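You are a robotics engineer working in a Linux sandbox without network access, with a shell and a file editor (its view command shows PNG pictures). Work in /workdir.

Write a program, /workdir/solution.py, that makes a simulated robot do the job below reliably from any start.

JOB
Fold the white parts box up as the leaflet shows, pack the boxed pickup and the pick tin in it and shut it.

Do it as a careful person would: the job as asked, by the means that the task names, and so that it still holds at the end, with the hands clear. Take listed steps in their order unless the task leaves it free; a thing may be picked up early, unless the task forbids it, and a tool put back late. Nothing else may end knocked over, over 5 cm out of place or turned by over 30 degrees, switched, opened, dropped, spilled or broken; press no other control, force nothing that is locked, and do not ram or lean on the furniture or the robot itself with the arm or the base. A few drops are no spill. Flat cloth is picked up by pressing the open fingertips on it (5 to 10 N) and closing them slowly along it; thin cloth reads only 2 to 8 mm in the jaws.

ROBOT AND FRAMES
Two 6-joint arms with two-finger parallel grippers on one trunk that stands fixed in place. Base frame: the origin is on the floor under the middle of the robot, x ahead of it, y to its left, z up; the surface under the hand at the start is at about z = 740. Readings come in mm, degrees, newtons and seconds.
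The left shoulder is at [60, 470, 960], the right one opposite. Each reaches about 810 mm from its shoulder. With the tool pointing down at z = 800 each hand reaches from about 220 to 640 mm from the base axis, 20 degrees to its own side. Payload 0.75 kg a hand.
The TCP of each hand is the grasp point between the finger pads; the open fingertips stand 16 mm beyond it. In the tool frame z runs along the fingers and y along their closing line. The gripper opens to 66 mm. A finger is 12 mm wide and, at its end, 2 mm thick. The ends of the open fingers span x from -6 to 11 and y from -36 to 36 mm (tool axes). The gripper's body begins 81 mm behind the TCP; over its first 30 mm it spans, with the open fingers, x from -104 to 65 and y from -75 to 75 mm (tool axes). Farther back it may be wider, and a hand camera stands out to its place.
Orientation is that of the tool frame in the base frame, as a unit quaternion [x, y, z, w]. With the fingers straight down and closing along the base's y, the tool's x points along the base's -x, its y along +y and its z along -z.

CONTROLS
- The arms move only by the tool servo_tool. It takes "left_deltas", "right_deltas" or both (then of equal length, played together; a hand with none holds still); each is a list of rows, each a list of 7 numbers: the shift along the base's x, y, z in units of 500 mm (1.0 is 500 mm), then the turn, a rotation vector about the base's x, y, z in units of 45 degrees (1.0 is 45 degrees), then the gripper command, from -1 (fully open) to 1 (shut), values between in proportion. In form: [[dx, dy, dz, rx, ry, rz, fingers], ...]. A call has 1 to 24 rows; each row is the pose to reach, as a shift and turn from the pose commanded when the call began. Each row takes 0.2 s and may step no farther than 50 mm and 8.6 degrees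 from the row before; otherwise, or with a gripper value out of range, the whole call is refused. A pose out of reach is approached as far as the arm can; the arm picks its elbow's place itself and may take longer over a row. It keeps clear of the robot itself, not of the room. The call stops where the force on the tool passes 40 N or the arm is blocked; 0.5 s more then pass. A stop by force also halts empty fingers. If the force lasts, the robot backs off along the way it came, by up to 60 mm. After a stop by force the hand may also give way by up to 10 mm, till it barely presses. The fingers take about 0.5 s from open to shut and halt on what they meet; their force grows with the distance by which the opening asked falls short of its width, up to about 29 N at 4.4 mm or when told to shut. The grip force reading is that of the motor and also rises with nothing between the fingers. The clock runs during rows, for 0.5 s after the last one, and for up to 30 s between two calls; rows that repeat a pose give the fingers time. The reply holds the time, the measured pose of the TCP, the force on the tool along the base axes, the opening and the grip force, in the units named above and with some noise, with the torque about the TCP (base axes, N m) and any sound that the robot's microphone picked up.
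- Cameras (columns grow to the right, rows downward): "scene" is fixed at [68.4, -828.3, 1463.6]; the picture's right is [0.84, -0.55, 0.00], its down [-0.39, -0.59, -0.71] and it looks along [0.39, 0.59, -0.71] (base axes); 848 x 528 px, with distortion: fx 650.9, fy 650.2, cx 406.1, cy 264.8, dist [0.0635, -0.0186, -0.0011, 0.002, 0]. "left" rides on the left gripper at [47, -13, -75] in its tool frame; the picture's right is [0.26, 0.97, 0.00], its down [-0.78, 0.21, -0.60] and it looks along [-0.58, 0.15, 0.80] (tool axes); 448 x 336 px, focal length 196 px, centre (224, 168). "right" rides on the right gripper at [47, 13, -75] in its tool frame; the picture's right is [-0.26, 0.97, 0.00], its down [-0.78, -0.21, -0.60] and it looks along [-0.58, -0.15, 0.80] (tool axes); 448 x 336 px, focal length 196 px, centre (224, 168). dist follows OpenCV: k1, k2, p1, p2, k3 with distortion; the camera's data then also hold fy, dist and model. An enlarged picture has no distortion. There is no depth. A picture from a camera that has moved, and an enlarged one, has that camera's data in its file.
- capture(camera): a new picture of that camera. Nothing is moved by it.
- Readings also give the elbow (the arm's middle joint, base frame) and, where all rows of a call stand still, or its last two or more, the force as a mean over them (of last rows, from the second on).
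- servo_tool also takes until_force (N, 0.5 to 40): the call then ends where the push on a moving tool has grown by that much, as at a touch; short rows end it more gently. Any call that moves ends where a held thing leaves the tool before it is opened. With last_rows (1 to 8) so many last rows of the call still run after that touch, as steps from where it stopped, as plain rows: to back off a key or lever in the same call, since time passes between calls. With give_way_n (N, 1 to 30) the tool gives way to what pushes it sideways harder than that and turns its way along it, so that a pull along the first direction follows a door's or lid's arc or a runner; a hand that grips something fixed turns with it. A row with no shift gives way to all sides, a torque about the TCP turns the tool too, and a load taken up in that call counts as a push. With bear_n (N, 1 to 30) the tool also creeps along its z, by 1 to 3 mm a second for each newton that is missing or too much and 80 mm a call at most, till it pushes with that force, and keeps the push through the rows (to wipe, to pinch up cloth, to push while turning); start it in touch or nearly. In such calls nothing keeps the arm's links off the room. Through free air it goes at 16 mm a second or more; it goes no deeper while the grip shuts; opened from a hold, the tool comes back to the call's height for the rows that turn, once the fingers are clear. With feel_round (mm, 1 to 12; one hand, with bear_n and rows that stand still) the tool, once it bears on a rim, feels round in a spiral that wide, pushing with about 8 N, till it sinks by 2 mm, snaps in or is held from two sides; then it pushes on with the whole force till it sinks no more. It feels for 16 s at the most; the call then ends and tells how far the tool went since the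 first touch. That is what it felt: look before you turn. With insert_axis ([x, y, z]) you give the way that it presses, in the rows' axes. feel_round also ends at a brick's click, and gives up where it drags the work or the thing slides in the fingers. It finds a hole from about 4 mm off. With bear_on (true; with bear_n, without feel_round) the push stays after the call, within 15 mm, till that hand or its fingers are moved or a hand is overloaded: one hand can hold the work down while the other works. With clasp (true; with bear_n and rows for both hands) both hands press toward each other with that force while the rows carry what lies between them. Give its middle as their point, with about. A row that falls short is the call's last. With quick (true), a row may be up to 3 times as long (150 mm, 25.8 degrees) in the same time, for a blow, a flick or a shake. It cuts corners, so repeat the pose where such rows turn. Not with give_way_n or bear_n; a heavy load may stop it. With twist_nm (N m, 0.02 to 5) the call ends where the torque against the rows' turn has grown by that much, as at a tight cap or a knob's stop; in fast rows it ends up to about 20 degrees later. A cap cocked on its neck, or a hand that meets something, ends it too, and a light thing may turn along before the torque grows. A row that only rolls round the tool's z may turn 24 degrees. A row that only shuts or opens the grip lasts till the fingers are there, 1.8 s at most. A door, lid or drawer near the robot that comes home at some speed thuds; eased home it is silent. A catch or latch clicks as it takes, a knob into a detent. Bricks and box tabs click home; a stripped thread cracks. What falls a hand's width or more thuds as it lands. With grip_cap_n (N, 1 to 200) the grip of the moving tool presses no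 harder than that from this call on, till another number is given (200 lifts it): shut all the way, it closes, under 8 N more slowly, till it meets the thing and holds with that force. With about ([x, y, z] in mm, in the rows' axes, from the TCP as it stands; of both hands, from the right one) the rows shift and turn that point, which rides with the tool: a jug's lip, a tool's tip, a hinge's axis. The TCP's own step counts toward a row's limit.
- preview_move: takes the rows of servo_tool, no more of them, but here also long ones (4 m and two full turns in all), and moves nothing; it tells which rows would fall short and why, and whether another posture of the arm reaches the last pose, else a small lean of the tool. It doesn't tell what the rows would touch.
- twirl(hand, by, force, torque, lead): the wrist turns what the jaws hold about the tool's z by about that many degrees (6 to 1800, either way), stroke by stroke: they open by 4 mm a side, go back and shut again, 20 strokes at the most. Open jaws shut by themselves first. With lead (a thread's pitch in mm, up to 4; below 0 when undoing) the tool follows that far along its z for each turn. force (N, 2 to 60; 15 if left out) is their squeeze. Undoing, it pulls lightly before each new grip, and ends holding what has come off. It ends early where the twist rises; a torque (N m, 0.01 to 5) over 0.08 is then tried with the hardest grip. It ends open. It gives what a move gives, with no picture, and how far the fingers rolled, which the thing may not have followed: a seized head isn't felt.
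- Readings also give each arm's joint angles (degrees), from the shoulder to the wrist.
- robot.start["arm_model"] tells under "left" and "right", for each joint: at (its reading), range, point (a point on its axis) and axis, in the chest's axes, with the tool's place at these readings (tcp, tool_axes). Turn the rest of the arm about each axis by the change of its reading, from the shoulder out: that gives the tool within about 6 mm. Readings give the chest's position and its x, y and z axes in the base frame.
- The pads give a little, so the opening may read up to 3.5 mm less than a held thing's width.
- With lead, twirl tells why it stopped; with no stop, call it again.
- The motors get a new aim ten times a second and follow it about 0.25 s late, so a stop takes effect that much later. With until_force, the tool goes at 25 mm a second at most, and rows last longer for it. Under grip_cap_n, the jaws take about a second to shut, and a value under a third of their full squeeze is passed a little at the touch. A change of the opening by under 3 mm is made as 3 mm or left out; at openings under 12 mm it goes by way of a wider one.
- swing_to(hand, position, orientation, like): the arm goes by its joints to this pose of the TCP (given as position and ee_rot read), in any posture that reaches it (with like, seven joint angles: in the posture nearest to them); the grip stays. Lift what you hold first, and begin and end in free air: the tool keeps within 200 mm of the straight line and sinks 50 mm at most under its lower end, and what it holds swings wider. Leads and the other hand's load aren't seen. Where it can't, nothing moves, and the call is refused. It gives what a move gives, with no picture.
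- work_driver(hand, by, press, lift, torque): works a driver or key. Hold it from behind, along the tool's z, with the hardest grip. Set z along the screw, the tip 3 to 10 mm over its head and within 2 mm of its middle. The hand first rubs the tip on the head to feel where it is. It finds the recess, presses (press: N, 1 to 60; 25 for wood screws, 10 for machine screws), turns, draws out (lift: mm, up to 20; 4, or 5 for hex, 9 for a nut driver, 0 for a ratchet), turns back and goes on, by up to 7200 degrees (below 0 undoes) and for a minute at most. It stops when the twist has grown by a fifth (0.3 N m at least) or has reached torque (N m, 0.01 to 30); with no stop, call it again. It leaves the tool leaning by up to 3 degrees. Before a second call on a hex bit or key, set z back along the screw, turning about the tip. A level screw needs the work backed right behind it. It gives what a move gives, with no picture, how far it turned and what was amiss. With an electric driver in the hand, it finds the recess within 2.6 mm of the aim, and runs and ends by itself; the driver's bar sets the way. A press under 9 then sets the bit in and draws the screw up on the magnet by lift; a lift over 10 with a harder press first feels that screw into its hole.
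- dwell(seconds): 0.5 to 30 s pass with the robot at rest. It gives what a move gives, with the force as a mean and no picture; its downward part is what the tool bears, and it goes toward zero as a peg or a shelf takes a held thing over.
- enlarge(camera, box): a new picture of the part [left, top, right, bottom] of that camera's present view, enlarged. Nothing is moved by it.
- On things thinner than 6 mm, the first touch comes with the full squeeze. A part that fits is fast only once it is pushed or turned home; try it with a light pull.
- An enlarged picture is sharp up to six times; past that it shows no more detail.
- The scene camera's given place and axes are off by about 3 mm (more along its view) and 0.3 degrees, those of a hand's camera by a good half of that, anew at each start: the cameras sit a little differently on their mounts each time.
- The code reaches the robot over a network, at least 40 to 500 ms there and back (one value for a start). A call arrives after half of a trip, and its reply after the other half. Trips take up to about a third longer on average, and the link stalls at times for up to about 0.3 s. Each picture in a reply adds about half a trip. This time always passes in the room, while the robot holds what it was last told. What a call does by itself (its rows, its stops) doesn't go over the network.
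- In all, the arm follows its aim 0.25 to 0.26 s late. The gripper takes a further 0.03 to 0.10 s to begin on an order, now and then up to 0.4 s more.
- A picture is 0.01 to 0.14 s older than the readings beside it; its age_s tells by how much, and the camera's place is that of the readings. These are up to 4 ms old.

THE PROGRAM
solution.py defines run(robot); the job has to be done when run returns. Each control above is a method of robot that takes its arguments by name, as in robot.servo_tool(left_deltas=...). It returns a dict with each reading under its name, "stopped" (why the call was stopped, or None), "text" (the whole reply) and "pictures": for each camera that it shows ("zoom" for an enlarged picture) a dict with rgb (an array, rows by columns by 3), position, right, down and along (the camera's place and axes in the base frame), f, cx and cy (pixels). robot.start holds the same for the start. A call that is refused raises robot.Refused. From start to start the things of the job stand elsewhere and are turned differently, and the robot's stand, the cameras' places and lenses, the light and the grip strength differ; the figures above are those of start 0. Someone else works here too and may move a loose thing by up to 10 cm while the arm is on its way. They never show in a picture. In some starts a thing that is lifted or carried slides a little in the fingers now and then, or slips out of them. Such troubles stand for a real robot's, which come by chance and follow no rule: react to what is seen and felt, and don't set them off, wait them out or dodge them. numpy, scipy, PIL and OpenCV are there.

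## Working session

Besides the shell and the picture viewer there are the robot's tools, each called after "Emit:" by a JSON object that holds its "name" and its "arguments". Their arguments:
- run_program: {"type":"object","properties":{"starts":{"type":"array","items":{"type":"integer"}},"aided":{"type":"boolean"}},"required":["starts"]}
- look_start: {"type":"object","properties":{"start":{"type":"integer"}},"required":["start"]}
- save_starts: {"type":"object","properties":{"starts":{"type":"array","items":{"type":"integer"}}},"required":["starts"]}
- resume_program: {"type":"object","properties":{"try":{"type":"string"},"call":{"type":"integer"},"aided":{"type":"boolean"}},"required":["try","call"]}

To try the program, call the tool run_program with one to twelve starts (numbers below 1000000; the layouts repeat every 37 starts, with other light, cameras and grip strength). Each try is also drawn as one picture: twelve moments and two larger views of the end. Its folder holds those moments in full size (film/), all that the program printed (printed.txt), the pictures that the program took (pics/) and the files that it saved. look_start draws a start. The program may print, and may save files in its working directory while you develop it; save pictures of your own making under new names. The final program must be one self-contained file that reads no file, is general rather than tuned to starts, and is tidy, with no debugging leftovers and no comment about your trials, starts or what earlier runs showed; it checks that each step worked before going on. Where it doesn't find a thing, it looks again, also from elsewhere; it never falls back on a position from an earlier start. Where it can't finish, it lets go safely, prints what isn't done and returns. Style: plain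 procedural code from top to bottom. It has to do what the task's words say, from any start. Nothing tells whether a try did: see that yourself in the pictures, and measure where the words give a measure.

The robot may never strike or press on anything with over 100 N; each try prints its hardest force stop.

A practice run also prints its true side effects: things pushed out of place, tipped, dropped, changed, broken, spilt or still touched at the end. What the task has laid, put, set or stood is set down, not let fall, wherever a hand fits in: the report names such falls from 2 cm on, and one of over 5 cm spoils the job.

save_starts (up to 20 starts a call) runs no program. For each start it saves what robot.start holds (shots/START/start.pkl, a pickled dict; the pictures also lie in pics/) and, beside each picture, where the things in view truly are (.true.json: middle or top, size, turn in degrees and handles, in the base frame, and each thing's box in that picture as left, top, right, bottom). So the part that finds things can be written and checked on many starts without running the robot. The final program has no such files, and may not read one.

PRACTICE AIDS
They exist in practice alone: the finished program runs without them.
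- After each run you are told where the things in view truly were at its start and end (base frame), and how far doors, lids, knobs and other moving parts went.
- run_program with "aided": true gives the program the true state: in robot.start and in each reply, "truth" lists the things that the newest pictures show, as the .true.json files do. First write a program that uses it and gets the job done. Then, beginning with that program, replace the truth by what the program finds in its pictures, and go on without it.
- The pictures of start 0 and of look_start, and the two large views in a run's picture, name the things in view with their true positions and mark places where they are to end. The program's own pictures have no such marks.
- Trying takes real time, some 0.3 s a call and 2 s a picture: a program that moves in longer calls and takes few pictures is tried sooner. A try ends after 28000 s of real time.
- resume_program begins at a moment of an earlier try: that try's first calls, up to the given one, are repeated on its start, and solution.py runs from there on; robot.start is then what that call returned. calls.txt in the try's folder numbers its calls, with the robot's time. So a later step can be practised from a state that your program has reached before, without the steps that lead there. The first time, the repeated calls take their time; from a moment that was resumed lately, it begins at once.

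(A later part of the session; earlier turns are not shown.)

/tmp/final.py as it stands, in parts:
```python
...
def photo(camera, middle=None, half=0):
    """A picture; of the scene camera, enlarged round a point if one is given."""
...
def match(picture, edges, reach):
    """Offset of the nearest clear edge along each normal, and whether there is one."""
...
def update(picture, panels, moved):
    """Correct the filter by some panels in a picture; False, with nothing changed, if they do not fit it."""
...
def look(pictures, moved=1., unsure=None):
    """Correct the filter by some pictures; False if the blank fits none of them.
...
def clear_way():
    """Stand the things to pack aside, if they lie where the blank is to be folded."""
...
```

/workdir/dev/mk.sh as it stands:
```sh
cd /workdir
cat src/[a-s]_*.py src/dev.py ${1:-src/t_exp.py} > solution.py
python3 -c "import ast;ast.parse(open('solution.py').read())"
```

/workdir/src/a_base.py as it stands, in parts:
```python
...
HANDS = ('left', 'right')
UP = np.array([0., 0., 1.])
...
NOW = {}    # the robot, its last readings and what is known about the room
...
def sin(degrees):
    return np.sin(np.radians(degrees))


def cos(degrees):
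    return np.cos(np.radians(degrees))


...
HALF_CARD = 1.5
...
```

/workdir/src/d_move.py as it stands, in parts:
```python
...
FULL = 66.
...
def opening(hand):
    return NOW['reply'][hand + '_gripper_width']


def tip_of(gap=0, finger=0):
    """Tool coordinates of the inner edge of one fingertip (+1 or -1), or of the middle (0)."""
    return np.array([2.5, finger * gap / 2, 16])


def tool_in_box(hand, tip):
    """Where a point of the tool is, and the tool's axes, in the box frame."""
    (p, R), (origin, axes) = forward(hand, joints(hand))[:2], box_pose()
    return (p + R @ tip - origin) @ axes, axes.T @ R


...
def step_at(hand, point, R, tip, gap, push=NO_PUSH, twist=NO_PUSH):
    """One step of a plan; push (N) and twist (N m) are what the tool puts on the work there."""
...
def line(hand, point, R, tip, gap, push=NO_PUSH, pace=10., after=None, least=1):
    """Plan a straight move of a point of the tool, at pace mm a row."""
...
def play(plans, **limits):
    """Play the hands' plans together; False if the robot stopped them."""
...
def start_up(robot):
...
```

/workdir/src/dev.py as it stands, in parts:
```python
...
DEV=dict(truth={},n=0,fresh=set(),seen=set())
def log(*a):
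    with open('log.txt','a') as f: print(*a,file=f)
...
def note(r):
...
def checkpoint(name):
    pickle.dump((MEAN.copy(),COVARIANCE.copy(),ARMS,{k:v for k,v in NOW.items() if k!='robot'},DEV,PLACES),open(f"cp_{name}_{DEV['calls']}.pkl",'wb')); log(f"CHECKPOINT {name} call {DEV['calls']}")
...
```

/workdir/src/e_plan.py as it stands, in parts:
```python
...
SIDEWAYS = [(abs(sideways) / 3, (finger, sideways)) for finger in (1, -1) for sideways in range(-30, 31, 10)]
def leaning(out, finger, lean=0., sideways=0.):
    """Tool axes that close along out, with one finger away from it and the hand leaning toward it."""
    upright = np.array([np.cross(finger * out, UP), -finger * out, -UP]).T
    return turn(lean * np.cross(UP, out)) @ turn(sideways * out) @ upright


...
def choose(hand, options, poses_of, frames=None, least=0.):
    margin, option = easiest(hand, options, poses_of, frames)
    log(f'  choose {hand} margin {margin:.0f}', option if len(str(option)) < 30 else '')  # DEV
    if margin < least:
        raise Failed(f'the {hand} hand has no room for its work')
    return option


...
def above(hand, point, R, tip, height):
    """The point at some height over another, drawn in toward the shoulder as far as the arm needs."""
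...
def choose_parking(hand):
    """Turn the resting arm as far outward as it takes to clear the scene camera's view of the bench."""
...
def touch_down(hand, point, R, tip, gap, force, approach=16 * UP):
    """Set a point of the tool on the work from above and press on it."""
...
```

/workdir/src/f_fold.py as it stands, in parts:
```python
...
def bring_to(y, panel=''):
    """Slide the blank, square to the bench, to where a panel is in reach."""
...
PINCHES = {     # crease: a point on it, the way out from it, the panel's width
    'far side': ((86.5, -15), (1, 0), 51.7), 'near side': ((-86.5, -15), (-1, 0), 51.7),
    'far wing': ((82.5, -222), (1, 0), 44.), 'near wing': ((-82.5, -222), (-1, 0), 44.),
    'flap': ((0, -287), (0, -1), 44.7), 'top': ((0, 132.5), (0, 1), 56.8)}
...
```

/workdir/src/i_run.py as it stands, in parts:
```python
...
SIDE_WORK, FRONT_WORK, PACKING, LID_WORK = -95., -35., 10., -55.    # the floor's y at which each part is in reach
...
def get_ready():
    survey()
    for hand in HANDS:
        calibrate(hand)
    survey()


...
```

```bash
cd /workdir; awk '/CHECKPOINT raised/{f=1} f' runs/066_start123/log.txt | cut -c1-200
```

```text
CHECKPOINT raised call 884
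  choose right margin 22 (1, 0)
    . r #887 tip=[   1.6 -255.6   79.2] miss=[ 1.6 -0.4  1.8] F=[ 3 -1 -2] w=0.0/0.0 | 
    . r #888 tip=[   0.5 -199.8  133.2] miss=[0.5 0.6 3.5] F=[ 0  0 -2] w=0.0/0.0 | L=3
    . r #889 tip=[   0.3 -151.6  155.1] miss=[0.3 0.6 4.5] F=[ 0 -1 -3] w=11.2/0.0 | B=62 L=5
    . r #890 tip=[  -0.3 -107.   140.5] miss=[-0.3  0.6  2. ] F=[-3 -3  2] w=41.9/0.2 | B=74 L=7
    . r #891 tip=[  0.5 -75.5 113.6] miss=[0.5 1.4 0.8] F=[-2 -2  2] w=65.8/0.1 | B=88
    . r #892 tip=[  3.1 -61.2  95. ] miss=[ 3.1 -2.7  1.3] F=[-3 -5  3] w=65.8/0.1 | B=91 L=22
    . r #893 tip=[  2.7 -53.   88. ] miss=[2.7 0.5 2.9] F=[-2 -3  5] w=63.4/1.0 | L=36
    . r #894 tip=[  2.7 -47.9  81.2] miss=[ 2.7 -0.3  2.6] F=[-2 -2  4] w=60.6/0.7 | L=48
  choose left margin 7 (-1, 10)
  look163 s178/193 l69/73 T=88~2(95) I=92~2(84) box=[393.9 -33.9   0.6] off=[ 3.9 -4.9 -1.4] BAD
    . l #900 tip=[ -1.6  73.4 166.1] miss=[-1.6  0.5 -0. ] F=[-4  2  1] w=46.1/0.1 | 
    . l #901 tip=[ -3.1  62.7 132.9] miss=[-3.1  0.3 -0.8] F=[-4  5  2] w=46.1/0.0 | L=51 P=77
    . l #902 tip=[ -2.5  55.7 126.4] miss=[-2.5 -0.6 -0.4] F=[-4  6  2] w=46.2/1.1 | P=95
    . l #903 tip=[  0.3  48.6 124.2] miss=[0.3 0.2 1.9] F=[-4  7  2] w=46.2/0.5 | P=110
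    . l #904 tip=[ -1.8  46.6 124.1] miss=[-1.8 -1.8  1.8] F=[0 1 0] w=29.8/0.9 | P=114
    . l #905 tip=[ -3.9  54.1 102.8] miss=[-3.9 -4.6  3.6] F=[1 2 3] w=30.1/0.6 | B=87 L=64 P=106 box=390,-32,1 t0
    . l #906 tip=[-3.2 57.7 91.7] miss=[-3.2 -4.3  3.9] F=[0 1 3] w=29.9/1.1 | L=69 P=103
  look164 s71/77 l21/24 s133/155 l29/45 T=88~2(95) I=92~2(84) L=66~2(69) P=100~5(103) box=[393.3 -36.8   1. ] off=[ 3.3 -4.8 -0. ] BAD
    . l #909 tip=[-1.2 60.8 82.2] miss=[-1.2 -3.3  3.5] F=[0 3 3] w=30.1/1.3 | Ebf=90 B=85 L=74 P=105
    . l #910 tip=[-1.1 63.4 71.2] miss=[-1.1 -2.8  1.3] F=[2 2 2] w=25.9/1.2 | L=79
    . l #911 tip=[-0.8 64.8 62. ] miss=[-0.8 -3.5  1.7] F=[0 3 2] w=21.8/3.3 | L=84
    . l #912 tip=[-0.3 52.3 75.7] miss=[-0.3 -0.2 -0.9] F=[-5  6  0] w=28.3/0.0 | L=86 P=92
    . l #913 tip=[-0.5 53.8 75.7] miss=[-0.5  1.3 -1. ] F=[-5  5  0] w=31.4/0.1 | 
    . l #914 tip=[-1.5 53.  74.8] miss=[-1.5  0.1  0.5] F=[ 5 -5 -1] w=65.9/0.2 | 
    . l #915 tip=[-0.4 54.5 62.8] miss=[-0.4  0.5 -2.1] F=[ 0 -1  2] w=65.9/0.0 | B=87 L=90 P=89
    . l #916 tip=[-1.1 57.6 49.6] miss=[-1.1  3.2 -5.8] F=[-3  1  3] w=65.9/0.2 | L=95 P=85
  contents [0, 0]
CHECKPOINT shut call 925
```

```bash
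cd /workdir; grep -A9 "^bite far side" runs/065_start115/log.txt | cut -c1-170 | head -75
```

```text
bite far side -1 r #60 tip=[ 80.  -14.6   4. ] miss=[1.5 0.4 1. ] F=[ 1  1 21] w=65.9/0.1 | 
  gripped 58.0 expected 59.7
   roll r #62 tip=[ 81.3 -14.    4.4] miss=[-4.8  1.  -0.3] F=[-3 -3 16] w=43.3/0.2 | box=392,-94,-3 t0
   roll r #63 tip=[ 86.8 -12.8   4.9] miss=[-9.7  2.2 -4.6] F=[-1  1 14] w=19.9/0.0 | box=397,-93,-3 t0
   roll r #64 tip=[ 92.6 -13.8   4.7] miss=[-11.5   1.2 -11.4] F=[1 4 8] w=0.0/13.2 | box=404,-93,-3 t0
   roll r #65 tip=[ 89.9 -17.3   5.1] miss=[ -9.2  -2.3 -16.5] F=[3 4 3] w=0.0/13.6 | box=402,-96,-3 t0
done inset 8 r #65 tip=[ 89.9 -17.3   5.1] miss=[ -9.2  -2.3 -16.5] F=[3 4 3] w=0.0/13.6 | 
  look27 s372/390 r35/36 s488/503 r109/110 Sf=-1~0(0) box=[396.9 -95.8  -3.7] off=[-2.1  0.2 -0.7]
  choose right margin 15 (1, 0)
  look28 r129/129  box=[396.4 -96.3  -3.7] off=[-2.6 -0.3 -0.7]
bite far side -1 r #74 tip=[ 79.2 -15.2   3.5] miss=[ 0.7 -0.2  0.5] F=[-2 -2 21] w=65.9/0.6 | box=399,-96,-3 t0
  gripped 58.8 expected 59.7
   roll r #76 tip=[ 80.6 -14.6   4.2] miss=[-4.   0.4 -0.2] F=[ 0  1 16] w=46.4/0.1 | box=401,-95,-3 t0
   roll r #77 tip=[ 86.4 -14.3   4.4] miss=[-9.6  0.7 -4.9] F=[ 0  1 14] w=21.2/0.1 | box=407,-95,-4 t0
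   roll r #78 tip=[ 92.2 -14.9   4.5] miss=[-11.9   0.1 -11.6] F=[3 4 6] w=0.0/0.1 | box=414,-95,-4 t0
   roll r #79 tip=[ 88.8 -18.8   5.1] miss=[-10.4  -3.8 -16.5] F=[2 3 4] w=0.0/0.0 | box=411,-98,-4 t0
done inset 8 r #79 tip=[ 88.8 -18.8   5.1] miss=[-10.4  -3.8 -16.5] F=[2 3 4] w=0.0/0.0 | 
  look29 s375/390 r36/36 s490/503 r110/110 Sf=-1~0(0) box=[404.  -99.5  -4.6] off=[-3.  -0.5 -0.6]
  slide [404.  -99.5  -4.6] [392. -95.   0.] {'left': 25, 'right': 25}
  look30 l148/148  box=[403.7 -99.   -4.7] off=[-3.3  0.  -0.7]
--
bite far side -1 r #103 tip=[ 80.9 -13.1   3.5] miss=[2.4 1.9 0.5] F=[ 0  1 18] w=65.9/0.5 | 
  gripped 57.1 expected 59.7
   roll r #105 tip=[ 82.5 -12.9   3.9] miss=[-2.4  2.1 -0.5] F=[-1  0 15] w=45.8/0.3 | box=403,-92,-1 t0
   roll r #106 tip=[ 88.8 -12.6   4.6] miss=[-7.4  2.4 -4.8] F=[0 2 8] w=20.6/0.0 | box=409,-91,-1 t0
   roll r #107 tip=[ 95.3 -13.7   3.9] miss=[ -8.7   1.3 -12.2] F=[2 5 6] w=0.0/8.8 | box=416,-91,-2 t0
   roll r #108 tip=[ 92.4 -17.7   4.6] miss=[ -6.7  -2.7 -17. ] F=[2 3 2] w=0.0/8.5 | box=413,-95,-2 t0
done inset 8 r #108 tip=[ 92.4 -17.7   4.6] miss=[ -6.7  -2.7 -17. ] F=[2 3 2] w=0.0/8.5 | 
  look34 s374/390 r29/30 s488/503 r100/101 Sf=-1~0(0) box=[408.4 -95.   -2.4] off=[-2.6 -1.  -0.4]
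  slide [408.4 -95.   -2.4] [392. -95.   0.] {'right': 25}
  look35 r195/203  box=[408.4 -95.   -2.5] off=[-2.6 -1.  -0.5]
--
bite far side -1 r #126 tip=[ 79.6 -15.5   3.3] miss=[ 1.1 -0.5  0.3] F=[ 1  1 21] w=65.9/0.3 | 
  gripped 58.6 expected 59.7
   roll r #128 tip=[ 83.  -14.7   3.9] miss=[-5.6  0.3 -1.4] F=[-1 -1 15] w=38.2/0.0 | box=405,-96,-2 t0
   roll r #129 tip=[ 90.1 -14.4   4.3] miss=[-10.9   0.6  -6.8] F=[-2  0 10] w=10.5/0.1 | box=412,-95,-2 t0
   roll r #130 tip=[ 94.1 -14.9   4. ] miss=[-10.    0.1 -12.1] F=[4 8 6] w=0.0/13.1 | box=415,-95,-3 t0
   roll r #131 tip=[ 90.6 -19.6   4.1] miss=[ -8.5  -4.6 -17.5] F=[3 4 4] w=0.0/12.7 | box=412,-99,-3 t0
done inset 8 r #131 tip=[ 90.6 -19.6   4.1] miss=[ -8.5  -4.6 -17.5] F=[3 4 4] w=0.0/12.7 | 
  look38 s374/390 r35/35 s490/503 r110/110 Sf=-1~0(0) box=[ 405.7 -100.1   -3.3] off=[-3.3 -0.1 -0.3]
  slide [ 405.7 -100.1   -3.3] [392. -95.   0.] {'left': 25, 'right': 25}
  look39 l147/147  box=[405.7 -99.4  -3.4] off=[-3.3  0.6 -0.4]
--
bite far side -1 r #155 tip=[ 79.  -15.5   3.3] miss=[ 0.5 -0.5  0.3] F=[-2 -2 20] w=65.9/0.1 | 
  gripped 58.8 expected 59.7
   roll r #157 tip=[ 79.1 -15.1   3.7] miss=[ 0.2 -0.1  0.6] F=[ 6  4 16] w=58.0/9.6 | Sf=17 box=402,-93,-1 t0
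   roll r #158 tip=[ 82.7 -15.1   3.9] miss=[-6.  -0.1 -2.8] F=[ 0  1 16] w=36.5/0.2 | Sf=3 box=405,-93,-1 t0
   roll r #159 tip=[ 89.2 -15.3   4.3] miss=[-10.3  -0.3  -9.5] F=[-1  1  8] w=10.1/0.0 | box=412,-92,-2 t0
   roll r #160 tip=[ 90.7 -18.6   4.2] miss=[ -8.5  -3.6 -17.4] F=[2 4 3] w=0.0/21.3 | box=412,-94,-2 t0
done inset 8 r #160 tip=[ 90.7 -18.6   4.2] miss=[ -8.5  -3.6 -17.4] F=[2 4 3] w=0.0/21.3 | 
  look43 s374/390 r35/35 s489/503 r110/110 Sf=2~0(3) box=[404.9 -95.7  -2.3] off=[-3.1 -0.7 -0.3]
  slide [404.9 -95.7  -2.3] [392. -95.   0.] {'right': 25}
  look44 r201/209  box=[405.  -95.6  -2.4] off=[-3.  -0.6 -0.4]
--
bite far side 2 r #178 tip=[ 79.6 -15.5   3. ] miss=[ 1.1 -0.5 -0. ] F=[ 1  0 20] w=65.9/0.7 | 
  gripped 58.6 expected 59.7
   roll r #180 tip=[ 79.9 -15.    3.5] miss=[0.7 0.  0.4] F=[ 4  3 16] w=57.5/8.9 | Sf=20
   roll r #181 tip=[ 82.9 -14.5   4.2] miss=[2.2 0.5 0.4] F=[ 6  5 12] w=53.5/5.4 | Sf=27
   roll r #182 tip=[ 84.7 -15.6   4.3] miss=[ 2.1 -0.6 -0.8] F=[ 6  5 12] w=48.3/10.0 | Sf=29 box=396,-96,-2 t0
   roll r #183 tip=[ 84.2 -15.5   4.6] miss=[ 2.8 -0.5 -1. ] F=[ 4  2 14] w=47.9/8.8 | Sf=44
done inset 8 r #183 tip=[ 84.2 -15.5   4.6] miss=[ 2.8 -0.5 -1. ] F=[ 4  2 14] w=47.9/8.8 | 
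  look47 s377/390 r27/27 s491/503 r97/97 Sf=15~1(17) box=[391.7 -95.9  -2.8] off=[-3.3 -0.9  0.2]
  choose right margin 18 (1, 0)
  look48 r127/127  box=[391.6 -95.9  -2.8] off=[-3.4 -0.9  0.2]
bite far side 15 r #192 tip=[ 76.9 -15.7   3. ] miss=[ 1.  -0.7  0. ] F=[-1  1 20] w=65.9/0.3 | Sf=17
  gripped 58.4 expected 61.0
done inset 11 r #194 tip=[ 80.5 -17.4   4.8] miss=[ 1.3 -2.4 -1.2] F=[ 4  3 10] w=46.0/9.3 | Sf=56 box=389,-96,-4 t0
  look49 s376/387 r27/28 s493/503 r101/102 Sf=24~1(26) box=[384.2 -96.7  -4.5] off=[-3.8 -0.7 -0.5]
  choose right margin 23 (1, 0)
  look50 r119/129  box=[384.1 -96.5  -4.4] off=[-3.9 -0.5 -0.4]
bite far side 24 r #203 tip=[ 75.3 -14.5   3.2] miss=[2.1 0.5 0.2] F=[ 0  1 19] w=65.9/0.1 | Sf=26
  gripped 56.5 expected 61.0
done inset 13 r #205 tip=[ 78.7 -16.2   5.3] miss=[ 1.8 -1.2 -1.1] F=[ 4  3 13] w=42.4/9.1 | Sf=66 box=380,-97,-5 t0
  look51 s376/384 r21/22 s496/503 r96/97 Sf=32~1(32) box=[374.8 -96.9  -5.6] off=[-3.2  0.1 -0.6]
FAILED the far side does not stay up 
```

```bash
cd /workdir; cat > dev/bites.py <<'E'
import glob,re,sys
for d in sorted(sum([glob.glob(f'/workdir/runs/{r}_start*') for r in sys.argv[1:]],[])):
    L=open(d+'/log.txt').read().split('\n'); out={}
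    for i,l in enumerate(L):
        m=re.match(r'bite (.*?) (-?\d+) [lr] #',l)
        if m: out.setdefault(m.group(1),[]).append(m.group(2))
    print(d[14:].ljust(13),' | '.join(k[0]+k[-4]+':'+','.join(v) for k,v in out.items()))
E
python3 dev/bites.py 062 065
```

```text
Traceback (most recent call last):
  File "/workdir/dev/bites.py", line 7, in <module>
    print(d[14:].ljust(13),' | '.join(k[0]+k[-4]+':'+','.join(v) for k,v in out.items()))
                           ~~~~~~~~~~^^^^^^^^^^^^^^^^^^^^^^^^^^^^^^^^^^^^^^^^^^^^^^^^^^^
  File "/workdir/dev/bites.py", line 7, in <genexpr>
    print(d[14:].ljust(13),' | '.join(k[0]+k[-4]+':'+','.join(v) for k,v in out.items()))
                                           ~^^^^
IndexError: string index out of range
```

```bash
cd /workdir; sed -i 's/k\[0\]+k\[-4\]/"".join(w[0] for w in k.split())/' dev/bites.py; python3 dev/bites.py 062 065
```

```text
062_start111  fs:-0,12,21,28,36 | ns:1,20,33 | t:-0 | fw:-3,16,38,81 | nw:3,23,53,88 | f:1,21,39
062_start42   fs:-0,-0,6,19,26,47 | ns:1,18,31 | t:-1,7 | fw:-3,15,37,78,88 | nw:1,23,47,84 | f:2,21,46
062_start45   fs:0,2,17,28,43 | ns:-0,19,32,49 | t:-3,9 | fw:-3,10,26,52,85 | nw:1,22,40,82 | f:1,23,39
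062_start47   fs:0,8,19,29,46 | ns:-0,19,31,47 | t:-2,12 | fw:-3,11,29,53,85 | nw:5,3,22,41,82 | f:4,3,23,43
062_start50   fs:-0,9,21,29,46 | ns:0,21,34 | t:-3,8 | fw:-2,14,38,81 | nw:-1,25,58,87 | f:1,19,37
062_start55   fs:-0,-0,-0,5,6,16,25,32 | ns:1,4,18,30,60 | t:-1,10 | fw:-3,15,32,41,80 | nw:0,15,35,81 | f:-1,19
062_start56   fs:0,5,16,23,29,37 | ns:-0,17,29,49 | t:-3,8 | fw:-4,17,40,78,89 | nw:-0,19,37,78 | f:-0,23
062_start75   fs:-0,-0,0,4,16,24,31 | ns:1,17,31,58 | t:0,10 | fw:-1,16,27,51,84 | nw:-0,23,41,83 | f:2,19,37
062_start83   fs:-0,3,16,24,29,60 | ns:-1,17,30,61 | t:-1,11 | fw:-2,16,35,78,89 | nw:2,23,52,84 | f:-1,12,35
062_start86   fs:-0,10,19,29,36 | ns:-0,21,33 | t:-3 | fw:-4,8,26,43,81 | nw:-2,23,57,85 | f:-0,23,40
062_start88   fs:-0,7,19,33 | ns:-1,19,32,49 | t:-2,12 | fw:-3,10,30,61,85 | nw:-1,23,40,82 | f:0,22
062_start91   fs:0,2,17,25,39 | ns:-0,0,2,18,31,61 | t:-3,2 | fw:-3,2,17,37,78 | nw:-1,22,40,83 | f:0,23
065_start113  fs:-0,6,17,25,33,35,37,35 | ns:1,0,16,28,43 | t:-1,11 | fw:-2,16,36,78 | nw:4,12,30,58,84 | f:-0,21
065_start114  fs:0,5,16,26,36 | ns:0,11,24,35 | t:-4,7,12 | fw:-4,11,27,43,83 | nw:-2,23,48,83 | f:0,23,47
065_start115  fs:-1,-1,-1,-1,-1,2,15,24,32 | ns:1,4,17,30,61 | t:-1,8 | fw:-2,-0,0,3,20,40,78,87 | nw:4,3,19,38,83 | f:-1,15,37
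065_start117  fs:-0,7,18,26,32,36 | ns:-0,20,32,59 | t:-3 | fw:-4,16,33,79 | nw:-0,25,58,86 | f:0,22,39
065_start118  fs:-0,6,17,25,34 | ns:0,19,32,54 | t:-2,11 | fw:-3,14,38,82 | nw:-1,24,56,86 | f:0,21,40
065_start120  fs:-0,2,17,28,48 | ns:-1,16,29,61 | t:-1,9 | fw:-2,3,20,42,78,87 | nw:1,11,30,62,85 | f:1,21,40
065_start122  fs:0,8,20,30,47 | ns:-1,20,33,41 | t:-1 | fw:-3,9,22,41,83 | nw:3,25,52,86 | f:0,24,49
065_start123  fs:-0,0,2,12,21,30 | ns:-1,16,30 | t:-2,6 | fw:-3,-2,1,15,36,78,87 | nw:1,15,34,79 | f:-0,4,18,37
065_start125  fs:0,4,7,17,25,31 | ns:-0,18,29,53 | t:-2,12 | fw:-3,3,16,34,77,89 | nw:-2,22,40,82 | f:-1,17,37
065_start126  fs:-0,-0,4,7,20,28,38 | ns:1,7,19,29,50 | t:-1,9 | fw:-2,16,37,81 | nw:-1,19,38,82 | f:-1,20
065_start127  fs:-0,-0,2,18,29,47 | ns:0,3,18,28,53 | t:-1,9 | fw:-2,6,21,40,81 | nw:1,11,31,64,87 | f:-2,22
065_start129  fs:-0,3,17,26,39 | ns:0,16,29 | t:-1,9 | fw:-2,16,38,79 | nw:3,19,37,80 | f:0,21,38
```

```bash
cd /workdir; cat > src/t_exp.py <<'E'
def trial(hand, crease, tilt, cap, N, top=12., inset=8.):
    hinge, out, width = PINCHES[crease]; out=np.r_[out,0.]; reach=width
    anchor = np.r_[hinge, 2 * HALF_CARD] - inset * out; gap=min(FULL,inset+reach+5)
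    sticking=lambda roll: roll + np.degrees(np.arcsin(min(.95, (inset * sin(roll)) / width)))
    span=lambda roll,fold: width * cos(fold - roll) + HALF_CARD * sin(fold - roll) + inset * cos(roll) - 3 * sin(roll)
    def pose(option, roll, gap):
        finger, sideways = option
        return anchor, leaning(out, finger, -roll, sideways), tip_of(gap, finger) + [6 * finger * np.sign(sideways), 0, 0], gap
    def steps(stages):
        return {hand: [step_at(hand, *pose(option, roll, gap)[:3], 0, (roll / 14 - N) * UP) for roll, gap in stages]}
    full=[(roll, span(roll, sticking(roll))) for roll in np.linspace(0, 42, 18)]
    option = choose(hand, SIDEWAYS, lambda option: [pose(option, *stage) for stage in [(0, gap)] + full[5::4]])
    touch_down(hand, *pose(option, tilt, gap), N)
    def state():
        p,R=tool_in_box(hand,pose(option,0,opening(hand))[2]); q=tool_in_box(hand,tip_of(opening(hand),-option[0]))[0]
        return f"[S={DEV['truth'][crease]['now']:4.1f} w={opening(hand):4.1f}/{NOW['reply'][hand+'_grip_force']:4.1f} in={(p-anchor)@out:4.1f},{p[2]:3.1f} oz={q[2]:4.1f} t={NOW['reply']['time']-t0:4.1f}]"
    t0=NOW['reply']['time']; s=[state()]
    play(steps([(tilt, inset + reach)]), grip_cap_n=cap); s.append(state())
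    rolling=[(roll, span(roll, sticking(roll))) for roll in np.linspace(0, top, 4)[1:]]
    play(steps(rolling)); s.append(state())
    for _ in range(2): play(steps(rolling[-1:]*4)); s.append(state())
    log('TRIAL',crease,tilt,cap,N,*s)
    tip = pose(option, 0, FULL)[2]
    for _ in range(3):
        gap = min(FULL, opening(hand) + 2)
        anchor, R = tool_in_box(hand, pose(option, 0, gap)[2])
        plan = [step_at(hand, anchor, R, pose(option, 0, gap)[2], gap, -5 * UP) for gap in np.linspace(gap, FULL, 2 + int((FULL - gap) / 7))[1:]]
        plan = line(hand, anchor + 3 * UP, R, tip, FULL, after=plan + plan[-1:])
        away = above(hand, anchor - 45 * R[:, 2] + 45 * UP, R, tip, 0)
        if play({hand: line(hand, away, R, tip, FULL, pace=20, after=plan)}): break
    look([photo(hand)],6)
def run(robot):
    DEV.update(most=4); note(robot.start); DEV['calls']=0
    start_up(robot)
    for hand in HANDS: choose_parking(hand)
    get_ready(); clear_way(); bring_to(SIDE_WORK,'far side'); checkpoint('flat')
    for tilt,cap,N in ((-2.8,10.5,17),(-4,10.5,17),(-5.2,10.5,20),(-2.8,14,21),(-4,14,21),(-2.8,10.5,17)):
        bring_to(SIDE_WORK,'far side'); trial('right','far side',tilt,cap,N)
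E
sh dev/mk.sh
```

```text
(no output)
```

Emit:
{"name": "run_program", "arguments": {"starts": [115,75,55], "aided": true}}

```text
start 115: the program ran to its end; ended at 242 s after 121 calls; force stops 0; side effects: none; picture: runs/067_start115/film.png
truly, at the start (base frame, mm): white parts box middle [328.0, -105.0, 741.0], turned 172.0 degrees; boxed pickup middle [554.0, 214.0, 750.0], turned -171.0 degrees; white parts box inside top [328.0, -107.0, 743.0], turned 172.0 degrees; pick tin middle [377.0, 276.0, 749.0], turned -58.0 degrees; white parts box left back ear middle [423.0, -227.0, 741.0], turned to 0.0 degrees (shut 90.0, open 0.0); white parts box left side middle [439.0, -121.0, 741.0], turned to 0.0 degrees (shut 90.0, open 0.0); white parts box back wall middle [313.0, -211.0, 741.0], turned to -0.0 degrees (shut 90.0, open 0.0); white parts box left lid wing middle [398.0, -330.0, 741.0], turned to 0.0 degrees (shut 90.0, open 0.0); white parts box lid middle [298.0, -312.0, 741.0], turned to 0.0 degrees (shut 90.0, open 0.0); white parts box left front ear middle [454.0, -15.0, 741.0], turned to -0.0 degrees (shut 90.0, open 0.0); white parts box front wall middle [343.0, 1.0, 741.0], turned to -0.0 degrees (shut 90.0, open 0.0); white parts box right back ear middle [202.0, -195.0, 741.0], turned to 0.0 degrees (shut 90.0, open 0.0); white parts box right side middle [217.0, -89.0, 741.0], turned to -0.0 degrees (shut 90.0, open 0.0); white parts box wall top middle [347.0, 30.0, 741.0], turned to -0.0 degrees (shut 90.0, open 0.0); white parts box inner wall middle [351.0, 58.0, 741.0], turned to -0.0 degrees (shut 90.0, open 0.0); white parts box right lid wing middle [197.0, -301.0, 741.0], turned to 0.0 degrees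 (shut 90.0, open 0.0)
truly, at the end (base frame, mm): white parts box middle [380.0, -90.0, 741.0], turned 175.0 degrees; boxed pickup middle [554.0, 214.0, 750.0], turned -171.0 degrees; white parts box inside top [380.0, -92.0, 743.0], turned 175.0 degrees; pick tin middle [377.0, 276.0, 749.0], turned -58.0 degrees; white parts box left side middle [491.0, -99.0, 745.0], turned to 8.7 degrees (shut 90.0, open 0.0); white parts box left back ear middle [482.0, -206.0, 745.0], turned to 0.2 degrees (shut 90.0, open 0.0); white parts box left front ear middle [500.0, 8.0, 745.0], turned to 0.1 degrees (shut 90.0, open 0.0); white parts box back wall middle [371.0, -197.0, 742.0], turned to 0.0 degrees (shut 90.0, open 0.0); white parts box front wall middle [389.0, 17.0, 741.0], turned to -0.0 degrees (shut 90.0, open 0.0); leaflet middle [695.0, -149.0, 873.0], turned -90.0 degrees; white parts box wall top middle [391.0, 46.0, 742.0], turned to 0.3 degrees (shut 90.0, open 0.0); green power lead middle [340.0, 421.0, 743.0]; white parts box left lid wing middle [463.0, -310.0, 742.0], turned to 0.2 degrees (shut 90.0, open 0.0); white parts box inner wall middle [394.0, 74.0, 742.0], turned to -0.0 degrees (shut 90.0, open 0.0); red jack plug middle [423.0, 527.0, 747.0], turned -90.0 degrees; white parts box right side middle [268.0, -80.0, 742.0], turned to 0.3 degrees (shut 90.0, open 0.0)
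truly, parts that move: white parts box left back ear turns from 90 (shut) to 0 (open) degrees: 0 at the start, 0 to 0.2 on the way, 0.2 at the end; white parts box left side turns from 90 (shut) to 0 (open) degrees: 0 at the start, 0 to 22.9 on the way, 8.7 at the end; white parts box back wall turns from 90 (shut) to 0 (open) degrees: -0 at the start, -0.2 to 0.2 on the way, 0 at the end; white parts box left lid wing turns from 90 (shut) to 0 (open) degrees: 0 at the start, 0 to 0.2 on the way, 0.2 at the end; white parts box lid turns from 90 (shut) to 0 (open) degrees: 0 at the start, -0.2 to 0.1 on the way, -0.1 at the end; white parts box left front ear turns from 90 (shut) to 0 (open) degrees: -0 at the start, -0 to 0.1 on the way, 0.1 at the end; white parts box front wall turns from 90 (shut) to 0 (open) degrees: -0 at the start, -0 to 0.1 on the way, -0 at the end; white parts box right back ear turns from 90 (shut) to 0 (open) degrees: 0 at the start, 0 to 0 on the way, 0 at the end

start 75: the program ran to its end; ended at 393 s after 191 calls; force stops 0; side effects: none; picture: runs/067_start75/film.png
truly, at the start (base frame, mm): white parts box middle [272.0, -65.0, 741.0], turned -168.0 degrees; boxed pickup middle [474.0, 171.0, 750.0], turned 11.0 degrees; white parts box inside top [272.0, -66.0, 743.0], turned -168.0 degrees; pick tin middle [357.0, 183.0, 749.0], turned 129.0 degrees; white parts box left side middle [382.0, -41.0, 741.0], turned to 0.0 degrees (shut 90.0, open 0.0); white parts box left back ear middle [404.0, -145.0, 741.0], turned to 0.0 degrees (shut 90.0, open 0.0); white parts box back wall middle [295.0, -170.0, 741.0], turned to -0.0 degrees (shut 90.0, open 0.0); green power plug middle [383.0, 288.0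, 745.0], turned -90.0 degrees; white parts box left front ear middle [359.0, 64.0, 741.0], turned to -0.0 degrees (shut 90.0, open 0.0); green power plug middle [383.0, 352.0, 745.0], turned -90.0 degrees; white parts box front wall middle [250.0, 40.0, 741.0], turned to -0.0 degrees (shut 90.0, open 0.0); green power lead middle [290.0, 321.0, 743.0]; white parts box left lid wing middle [416.0, -251.0, 741.0], turned to 0.0 degrees (shut 90.0, open 0.0); white parts box lid middle [316.0, -269.0, 741.0], turned to 0.0 degrees (shut 90.0, open 0.0); white parts box wall top middle [243.0, 68.0, 741.0], turned to -0.0 degrees (shut 90.0, open 0.0); red jack plug middle [373.0, 427.0, 747.0], turned -90.0 degrees
truly, at the end (base frame, mm): white parts box middle [359.0, -91.0, 741.0], turned -179.0 degrees; boxed pickup middle [528.0, 242.0, 750.0], turned 90.0 degrees; white parts box inside top [359.0, -92.0, 743.0], turned -179.0 degrees; pick tin middle [358.0, 231.0, 749.0], turned -81.0 degrees; white parts box left side middle [471.0, -88.0, 746.0], turned to 9.2 degrees (shut 90.0, open 0.0); white parts box left back ear middle [473.0, -195.0, 746.0], turned to 0.0 degrees (shut 90.0, open 0.0); white parts box left front ear middle [469.0, 19.0, 746.0], turned to 0.1 degrees (shut 90.0, open 0.0); white parts box back wall middle [362.0, -198.0, 742.0], turned to 0.0 degrees (shut 90.0, open 0.0); leaflet middle [646.0, -163.0, 873.0], turned -95.0 degrees; white parts box front wall middle [357.0, 17.0, 742.0], turned to 0.1 degrees (shut 90.0, open 0.0); white parts box wall top middle [357.0, 45.0, 742.0], turned to 0.3 degrees (shut 90.0, open 0.0); red jack plug middle [373.0, 427.0, 747.0], turned -90.0 degrees; white parts box left lid wing middle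 [465.0, -301.0, 742.0], turned to 0.2 degrees (shut 90.0, open 0.0); white parts box inner wall middle [356.0, 74.0, 742.0], turned to -0.0 degrees (shut 90.0, open 0.0); white parts box right side middle [247.0, -93.0, 742.0], turned to 0.3 degrees (shut 90.0, open 0.0); green power plug middle [383.0, 352.0, 745.0], turned -90.0 degrees
truly, parts that move: white parts box left side turns from 90 (shut) to 0 (open) degrees: 0 at the start, 0 to 24.5 on the way, 9.2 at the end; white parts box left back ear turns from 90 (shut) to 0 (open) degrees: 0 at the start, 0 to 0 on the way, 0 at the end; white parts box back wall turns from 90 (shut) to 0 (open) degrees: -0 at the start, -0.1 to 0.1 on the way, 0 at the end; white parts box left front ear turns from 90 (shut) to 0 (open) degrees: -0 at the start, -0 to 0.1 on the way, 0.1 at the end; white parts box front wall turns from 90 (shut) to 0 (open) degrees: -0 at the start, -0 to 0.3 on the way, 0.1 at the end; white parts box left lid wing turns from 90 (shut) to 0 (open) degrees: 0 at the start, 0 to 0.2 on the way, 0.2 at the end; white parts box lid turns from 90 (shut) to 0 (open) degrees: 0 at the start, -0.1 to 0.1 on the way, -0.1 at the end; white parts box wall top turns from 90 (shut) to 0 (open) degrees: -0 at the start, -0 to 0.4 on the way, 0.3 at the end

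start 55: the program ran to its end; ended at 342 s after 151 calls; force stops 0; side effects: none; picture: runs/067_start55/film.png
truly, at the start (base frame, mm): white parts box middle [368.0, -14.0, 741.0], turned -155.0 degrees; boxed pickup middle [524.0, 282.0, 750.0], turned 83.0 degrees; white parts box inside top [369.0, -15.0, 743.0], turned -155.0 degrees; pick tin middle [403.0, 273.0, 749.0], turned 145.0 degrees; white parts box right side middle [266.0, -61.0, 741.0], turned to 0.0 degrees (shut 90.0, open 0.0); white parts box front wall middle [323.0, 84.0, 741.0], turned to -0.0 degrees (shut 90.0, open 0.0); white parts box back wall middle [413.0, -111.0, 741.0], turned to -0.0 degrees (shut 90.0, open 0.0); white parts box left side middle [470.0, 33.0, 741.0], turned to 0.0 degrees (shut 90.0, open 0.0); white parts box wall top middle [311.0, 110.0, 741.0], turned to -0.0 degrees (shut 90.0, open 0.0); white parts box right front ear middle [221.0, 37.0, 741.0], turned to -0.0 degrees (shut 90.0, open 0.0); white parts box right back ear middle [312.0, -158.0, 741.0], turned to 0.0 degrees (shut 90.0, open 0.0); white parts box inner wall middle [299.0, 136.0, 741.0], turned to -0.0 degrees (shut 90.0, open 0.0); white parts box left front ear middle [425.0, 131.0, 741.0], turned to -0.0 degrees (shut 90.0, open 0.0); white parts box left back ear middle [515.0, -63.0, 741.0], turned to 0.0 degrees (shut 90.0, open 0.0); green power plug middle [433.0, 388.0, 745.0], turned -90.0 degrees; white parts box lid middle [456.0, -204.0, 741.0], turned to 0.0 degrees (shut 90.0, open 0.0)
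truly, at the end (base frame, mm): white parts box middle [385.0, -94.0, 741.0], turned 179.0 degrees; boxed pickup middle [524.0, 282.0, 750.0], turned 83.0 degrees; white parts box inside top [385.0, -96.0, 743.0], turned 179.0 degrees; pick tin middle [403.0, 273.0, 749.0], turned 145.0 degrees; white parts box left side middle [497.0, -95.0, 745.0], turned to 8.1 degrees (shut 90.0, open 0.0); white parts box left back ear middle [496.0, -202.0, 745.0], turned to 0.1 degrees (shut 90.0, open 0.0); white parts box left front ear middle [498.0, 12.0, 745.0], turned to 0.0 degrees (shut 90.0, open 0.0); white parts box back wall middle [384.0, -201.0, 741.0], turned to 0.0 degrees (shut 90.0, open 0.0); white parts box front wall middle [386.0, 13.0, 742.0], turned to 0.0 degrees (shut 90.0, open 0.0); white parts box wall top middle [387.0, 42.0, 742.0], turned to 0.3 degrees (shut 90.0, open 0.0); green power lead middle [340.0, 421.0, 743.0]; white parts box left lid wing middle [485.0, -308.0, 742.0], turned to 0.1 degrees (shut 90.0, open 0.0); white parts box inner wall middle [387.0, 71.0, 742.0], turned to -0.0 degrees (shut 90.0, open 0.0); leaflet middle [711.0, 6.0, 873.0], turned -91.0 degrees; red jack plug middle [423.0, 527.0, 747.0], turned -90.0 degrees; green power plug middle [433.0, 452.0, 745.0], turned -90.0 degrees
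truly, parts that move: white parts box right side turns from 90 (shut) to 0 (open) degrees: 0 at the start, 0 to 0.2 on the way, 0.2 at the end; white parts box front wall turns from 90 (shut) to 0 (open) degrees: -0 at the start, -0 to 0.3 on the way, 0 at the end; white parts box back wall turns from 90 (shut) to 0 (open) degrees: -0 at the start, -0.1 to 0.2 on the way, 0 at the end; white parts box left side turns from 90 (shut) to 0 (open) degrees: 0 at the start, 0 to 22.6 on the way, 8.1 at the end; white parts box wall top turns from 90 (shut) to 0 (open) degrees: -0 at the start, -0 to 0.4 on the way, 0.3 at the end; white parts box right front ear turns from 90 (shut) to 0 (open) degrees: -0 at the start, -0 to 0.1 on the way, 0.1 at the end; white parts box right back ear turns from 90 (shut) to 0 (open) degrees: 0 at the start, 0 to 0.3 on the way, 0.3 at the end; white parts box inner wall turns from 90 (shut) to 0 (open) degrees: -0 at the start, -0 to -0 on the way, -0 at the end
```

```bash
cd /workdir; for s in 115 75 55; do echo $s; grep TRIAL runs/067_start$s/log.txt | sed 's/TRIAL far side//; s/ t=[ 0-9.]*\]/]/g' | cut -c1-260; done; grep TRIAL runs/067_start55/log.txt | head -1 | grep -o " t=[ 0-9.]*"| tr '\n' ' '
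```

```text
115
 -2.8 10.5 17 [S= 0.1 w=65.9/ 0.1 in= 1.2,4.3 oz= 2.4] [S= 0.2 w=57.8/ 9.4 in= 2.2,4.2 oz= 2.5] [S= 0.1 w=41.2/ 0.0 in= 4.3,4.6 oz=13.0] [S= 0.1 w=15.1/ 0.9 in=12.0,4.6 oz= 7.5] [S= 0.1 w= 0.0/25.2 in=17.9,4.5 oz= 4.5]
 -4 10.5 17 [S= 0.2 w=64.5/ 0.0 in= 1.2,4.7 oz= 1.3] [S= 0.2 w=56.9/ 9.1 in= 5.0,4.1 oz= 1.6] [S=16.9 w=56.3/ 9.9 in= 4.6,4.8 oz=16.8] [S=17.0 w=56.3/ 9.3 in= 4.5,4.8 oz=16.8] [S=17.0 w=56.1/ 9.8 in= 4.5,4.8 oz=16.7]
 -5.2 10.5 20 [S= 3.1 w=63.8/ 0.0 in= 1.1,4.8 oz= 0.7] [S= 3.1 w=50.2/ 8.7 in=11.0,3.6 oz= 1.0] [S=18.5 w=49.8/ 9.1 in= 8.3,4.0 oz=14.5] [S=18.5 w=49.8/ 9.1 in= 8.1,4.0 oz=14.5] [S=18.5 w=49.8/ 8.8 in= 8.0,4.0 oz=14.5]
 -2.8 14 21 [S= 5.2 w=65.9/ 0.1 in= 0.4,3.1 oz= 0.8] [S= 5.2 w=58.4/12.5 in= 1.1,3.3 oz= 1.4] [S=21.3 w=57.3/11.2 in= 0.4,3.7 oz=15.6] [S=18.8 w=48.3/11.9 in= 5.8,3.6 oz=13.7] [S=18.7 w=48.3/11.5 in= 5.5,3.5 oz=13.6]
 -4 14 21 [S= 6.1 w=64.3/ 0.1 in= 2.6,3.2 oz= 0.3] [S= 6.1 w=56.1/11.9 in= 5.6,3.1 oz= 0.7] [S=20.8 w=51.0/ 6.4 in= 6.9,3.5 oz=14.1] [S=19.6 w=48.3/12.1 in= 8.0,3.5 oz=13.6] [S=19.6 w=48.3/11.8 in= 7.9,3.5 oz=13.6]
 -2.8 10.5 17 [S= 6.3 w=65.7/ 0.7 in= 0.9,3.0 oz= 0.7] [S= 6.5 w=58.0/ 7.8 in= 1.3,3.1 oz= 1.3] [S=22.9 w=57.1/ 8.6 in= 1.0,3.6 oz=15.5] [S=22.9 w=56.9/ 9.4 in= 0.9,3.6 oz=15.5] [S=22.9 w=56.9/ 9.4 in= 0.8,3.6 oz=15.5]
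75
 -2.8 10.5 17 [S= 0.1 w=65.2/ 0.1 in= 1.2,5.6 oz= 2.9] [S= 0.5 w=57.8/ 9.7 in= 2.0,5.4 oz= 3.5] [S=16.2 w=57.0/ 9.3 in= 2.0,5.9 oz=17.6] [S=16.3 w=57.0/ 8.5 in= 1.9,6.0 oz=17.7] [S=16.3 w=57.0/ 9.2 in= 2.0,5.9 oz=17.7]
 -4 10.5 17 [S= 2.7 w=64.0/ 0.0 in= 2.4,5.0 oz= 1.8] [S= 2.6 w=54.0/ 9.8 in= 7.0,4.6 oz= 2.0] [S=18.5 w=53.5/ 9.4 in= 6.2,5.3 oz=16.3] [S=18.6 w=53.5/ 9.4 in= 6.2,5.3 oz=16.4] [S=18.6 w=53.2/ 9.2 in= 6.3,5.3 oz=16.3]
 -5.2 10.5 20 [S= 5.1 w=63.2/ 0.1 in= 4.2,6.2 oz= 2.1] [S= 5.0 w=48.5/ 9.5 in=14.2,4.7 oz= 2.3] [S=20.1 w=48.5/ 9.1 in=10.9,5.3 oz=15.8] [S=20.1 w=48.5/ 8.5 in=10.7,5.3 oz=15.8] [S=20.1 w=48.5/ 9.0 in=10.6,5.3 oz=15.8]
 -2.8 14 21 [S= 6.1 w=66.0/ 0.1 in= 2.2,4.4 oz= 2.7] [S= 6.1 w=56.5/14.9 in= 2.9,4.6 oz= 3.1] [S=17.9 w=48.0/14.8 in= 7.0,5.4 oz=15.6] [S=17.9 w=48.0/14.8 in= 6.9,5.4 oz=15.6] [S=17.9 w=48.0/14.3 in= 6.9,5.3 oz=15.6]
 -4 14 21 [S= 6.6 w=64.0/ 0.0 in= 2.6,4.4 oz= 1.7] [S= 6.6 w=55.8/14.9 in= 4.7,4.7 oz= 2.1] [S=23.5 w=55.0/12.1 in= 3.9,5.1 oz=16.7] [S=23.5 w=54.8/12.2 in= 3.9,5.1 oz=16.7] [S=23.4 w=54.8/12.7 in= 3.8,5.1 oz=16.7]
 -2.8 10.5 17 [S= 8.3 w=66.0/ 1.1 in= 1.8,5.0 oz= 2.8] [S= 8.5 w=56.5/ 9.9 in= 3.3,4.8 oz= 3.2] [S=24.4 w=55.5/ 8.1 in= 3.2,5.3 oz=17.1] [S=24.4 w=55.5/ 9.1 in= 3.2,5.3 oz=17.1] [S=24.5 w=55.5/ 8.6 in= 3.1,5.3 oz=17.1]
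55
 -2.8 10.5 17 [S= 0.1 w=66.0/ 0.0 in= 1.0,2.9 oz= 0.4] [S= 0.1 w=58.3/ 9.9 in= 2.6,2.9 oz= 0.7] [S= 0.1 w=33.3/ 0.7 in= 7.1,3.4 oz= 9.8] [S= 0.1 w= 0.0/17.5 in=20.2,3.4 oz= 3.4] [S= 0.1 w= 0.0/17.8 in=20.2,3.3 oz= 3.3]
 -4 10.5 17 [S= 0.1 w=63.9/ 0.0 in= 1.2,3.2 oz= 0.0] [S= 0.3 w=57.8/10.5 in= 3.5,3.0 oz= 0.6] [S=17.3 w=57.1/ 9.2 in= 2.8,3.3 oz=15.3] [S=17.3 w=57.1/ 8.4 in= 2.7,3.3 oz=15.3] [S=17.3 w=57.1/ 8.8 in= 2.6,3.3 oz=15.3]
 -5.2 10.5 20 [S= 3.5 w=63.6/ 0.0 in= 3.0,4.0 oz=-0.1] [S= 3.5 w=50.3/ 9.3 in=11.2,3.0 oz= 0.2] [S=18.8 w=49.8/10.1 in= 6.4,3.3 oz=13.5] [S=18.8 w=49.8/10.0 in= 6.3,3.3 oz=13.4] [S=18.8 w=49.8/10.3 in= 6.2,3.3 oz=13.4]
 -2.8 14 21 [S= 5.3 w=66.0/ 0.0 in= 0.1,2.3 oz=-0.1] [S= 5.3 w=58.3/12.3 in= 1.2,2.4 oz= 0.3] [S=17.9 w=48.6/11.9 in= 5.6,3.1 oz=13.1] [S=17.8 w=48.3/11.8 in= 5.6,3.1 oz=12.9] [S=17.7 w=48.3/11.8 in= 5.5,3.0 oz=12.8]
 -4 14 21 [S= 6.0 w=63.8/ 0.0 in= 2.4,2.5 oz=-0.4] [S= 6.0 w=55.8/11.8 in= 4.0,2.5 oz=-0.2] [S=22.6 w=54.9/12.3 in= 3.8,2.8 oz=14.2] [S=22.6 w=54.9/12.1 in= 3.8,2.8 oz=14.2] [S=22.6 w=54.7/11.5 in= 3.7,2.8 oz=14.1]
 -2.8 10.5 17 [S= 7.8 w=66.0/ 0.1 in= 0.3,3.1 oz= 0.7] [S= 8.1 w=57.6/10.3 in= 1.1,2.9 oz= 0.9] [S=21.4 w=50.3/ 4.2 in= 5.4,3.6 oz=13.8] [S=20.8 w=47.9/10.8 in= 6.7,3.6 oz=13.5] [S=20.8 w=47.9/10.8 in= 6.6,3.6 oz=13.5]
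 t= 0.0  t= 6.0  t= 8.1  t= 9.9  t=11.7 
```

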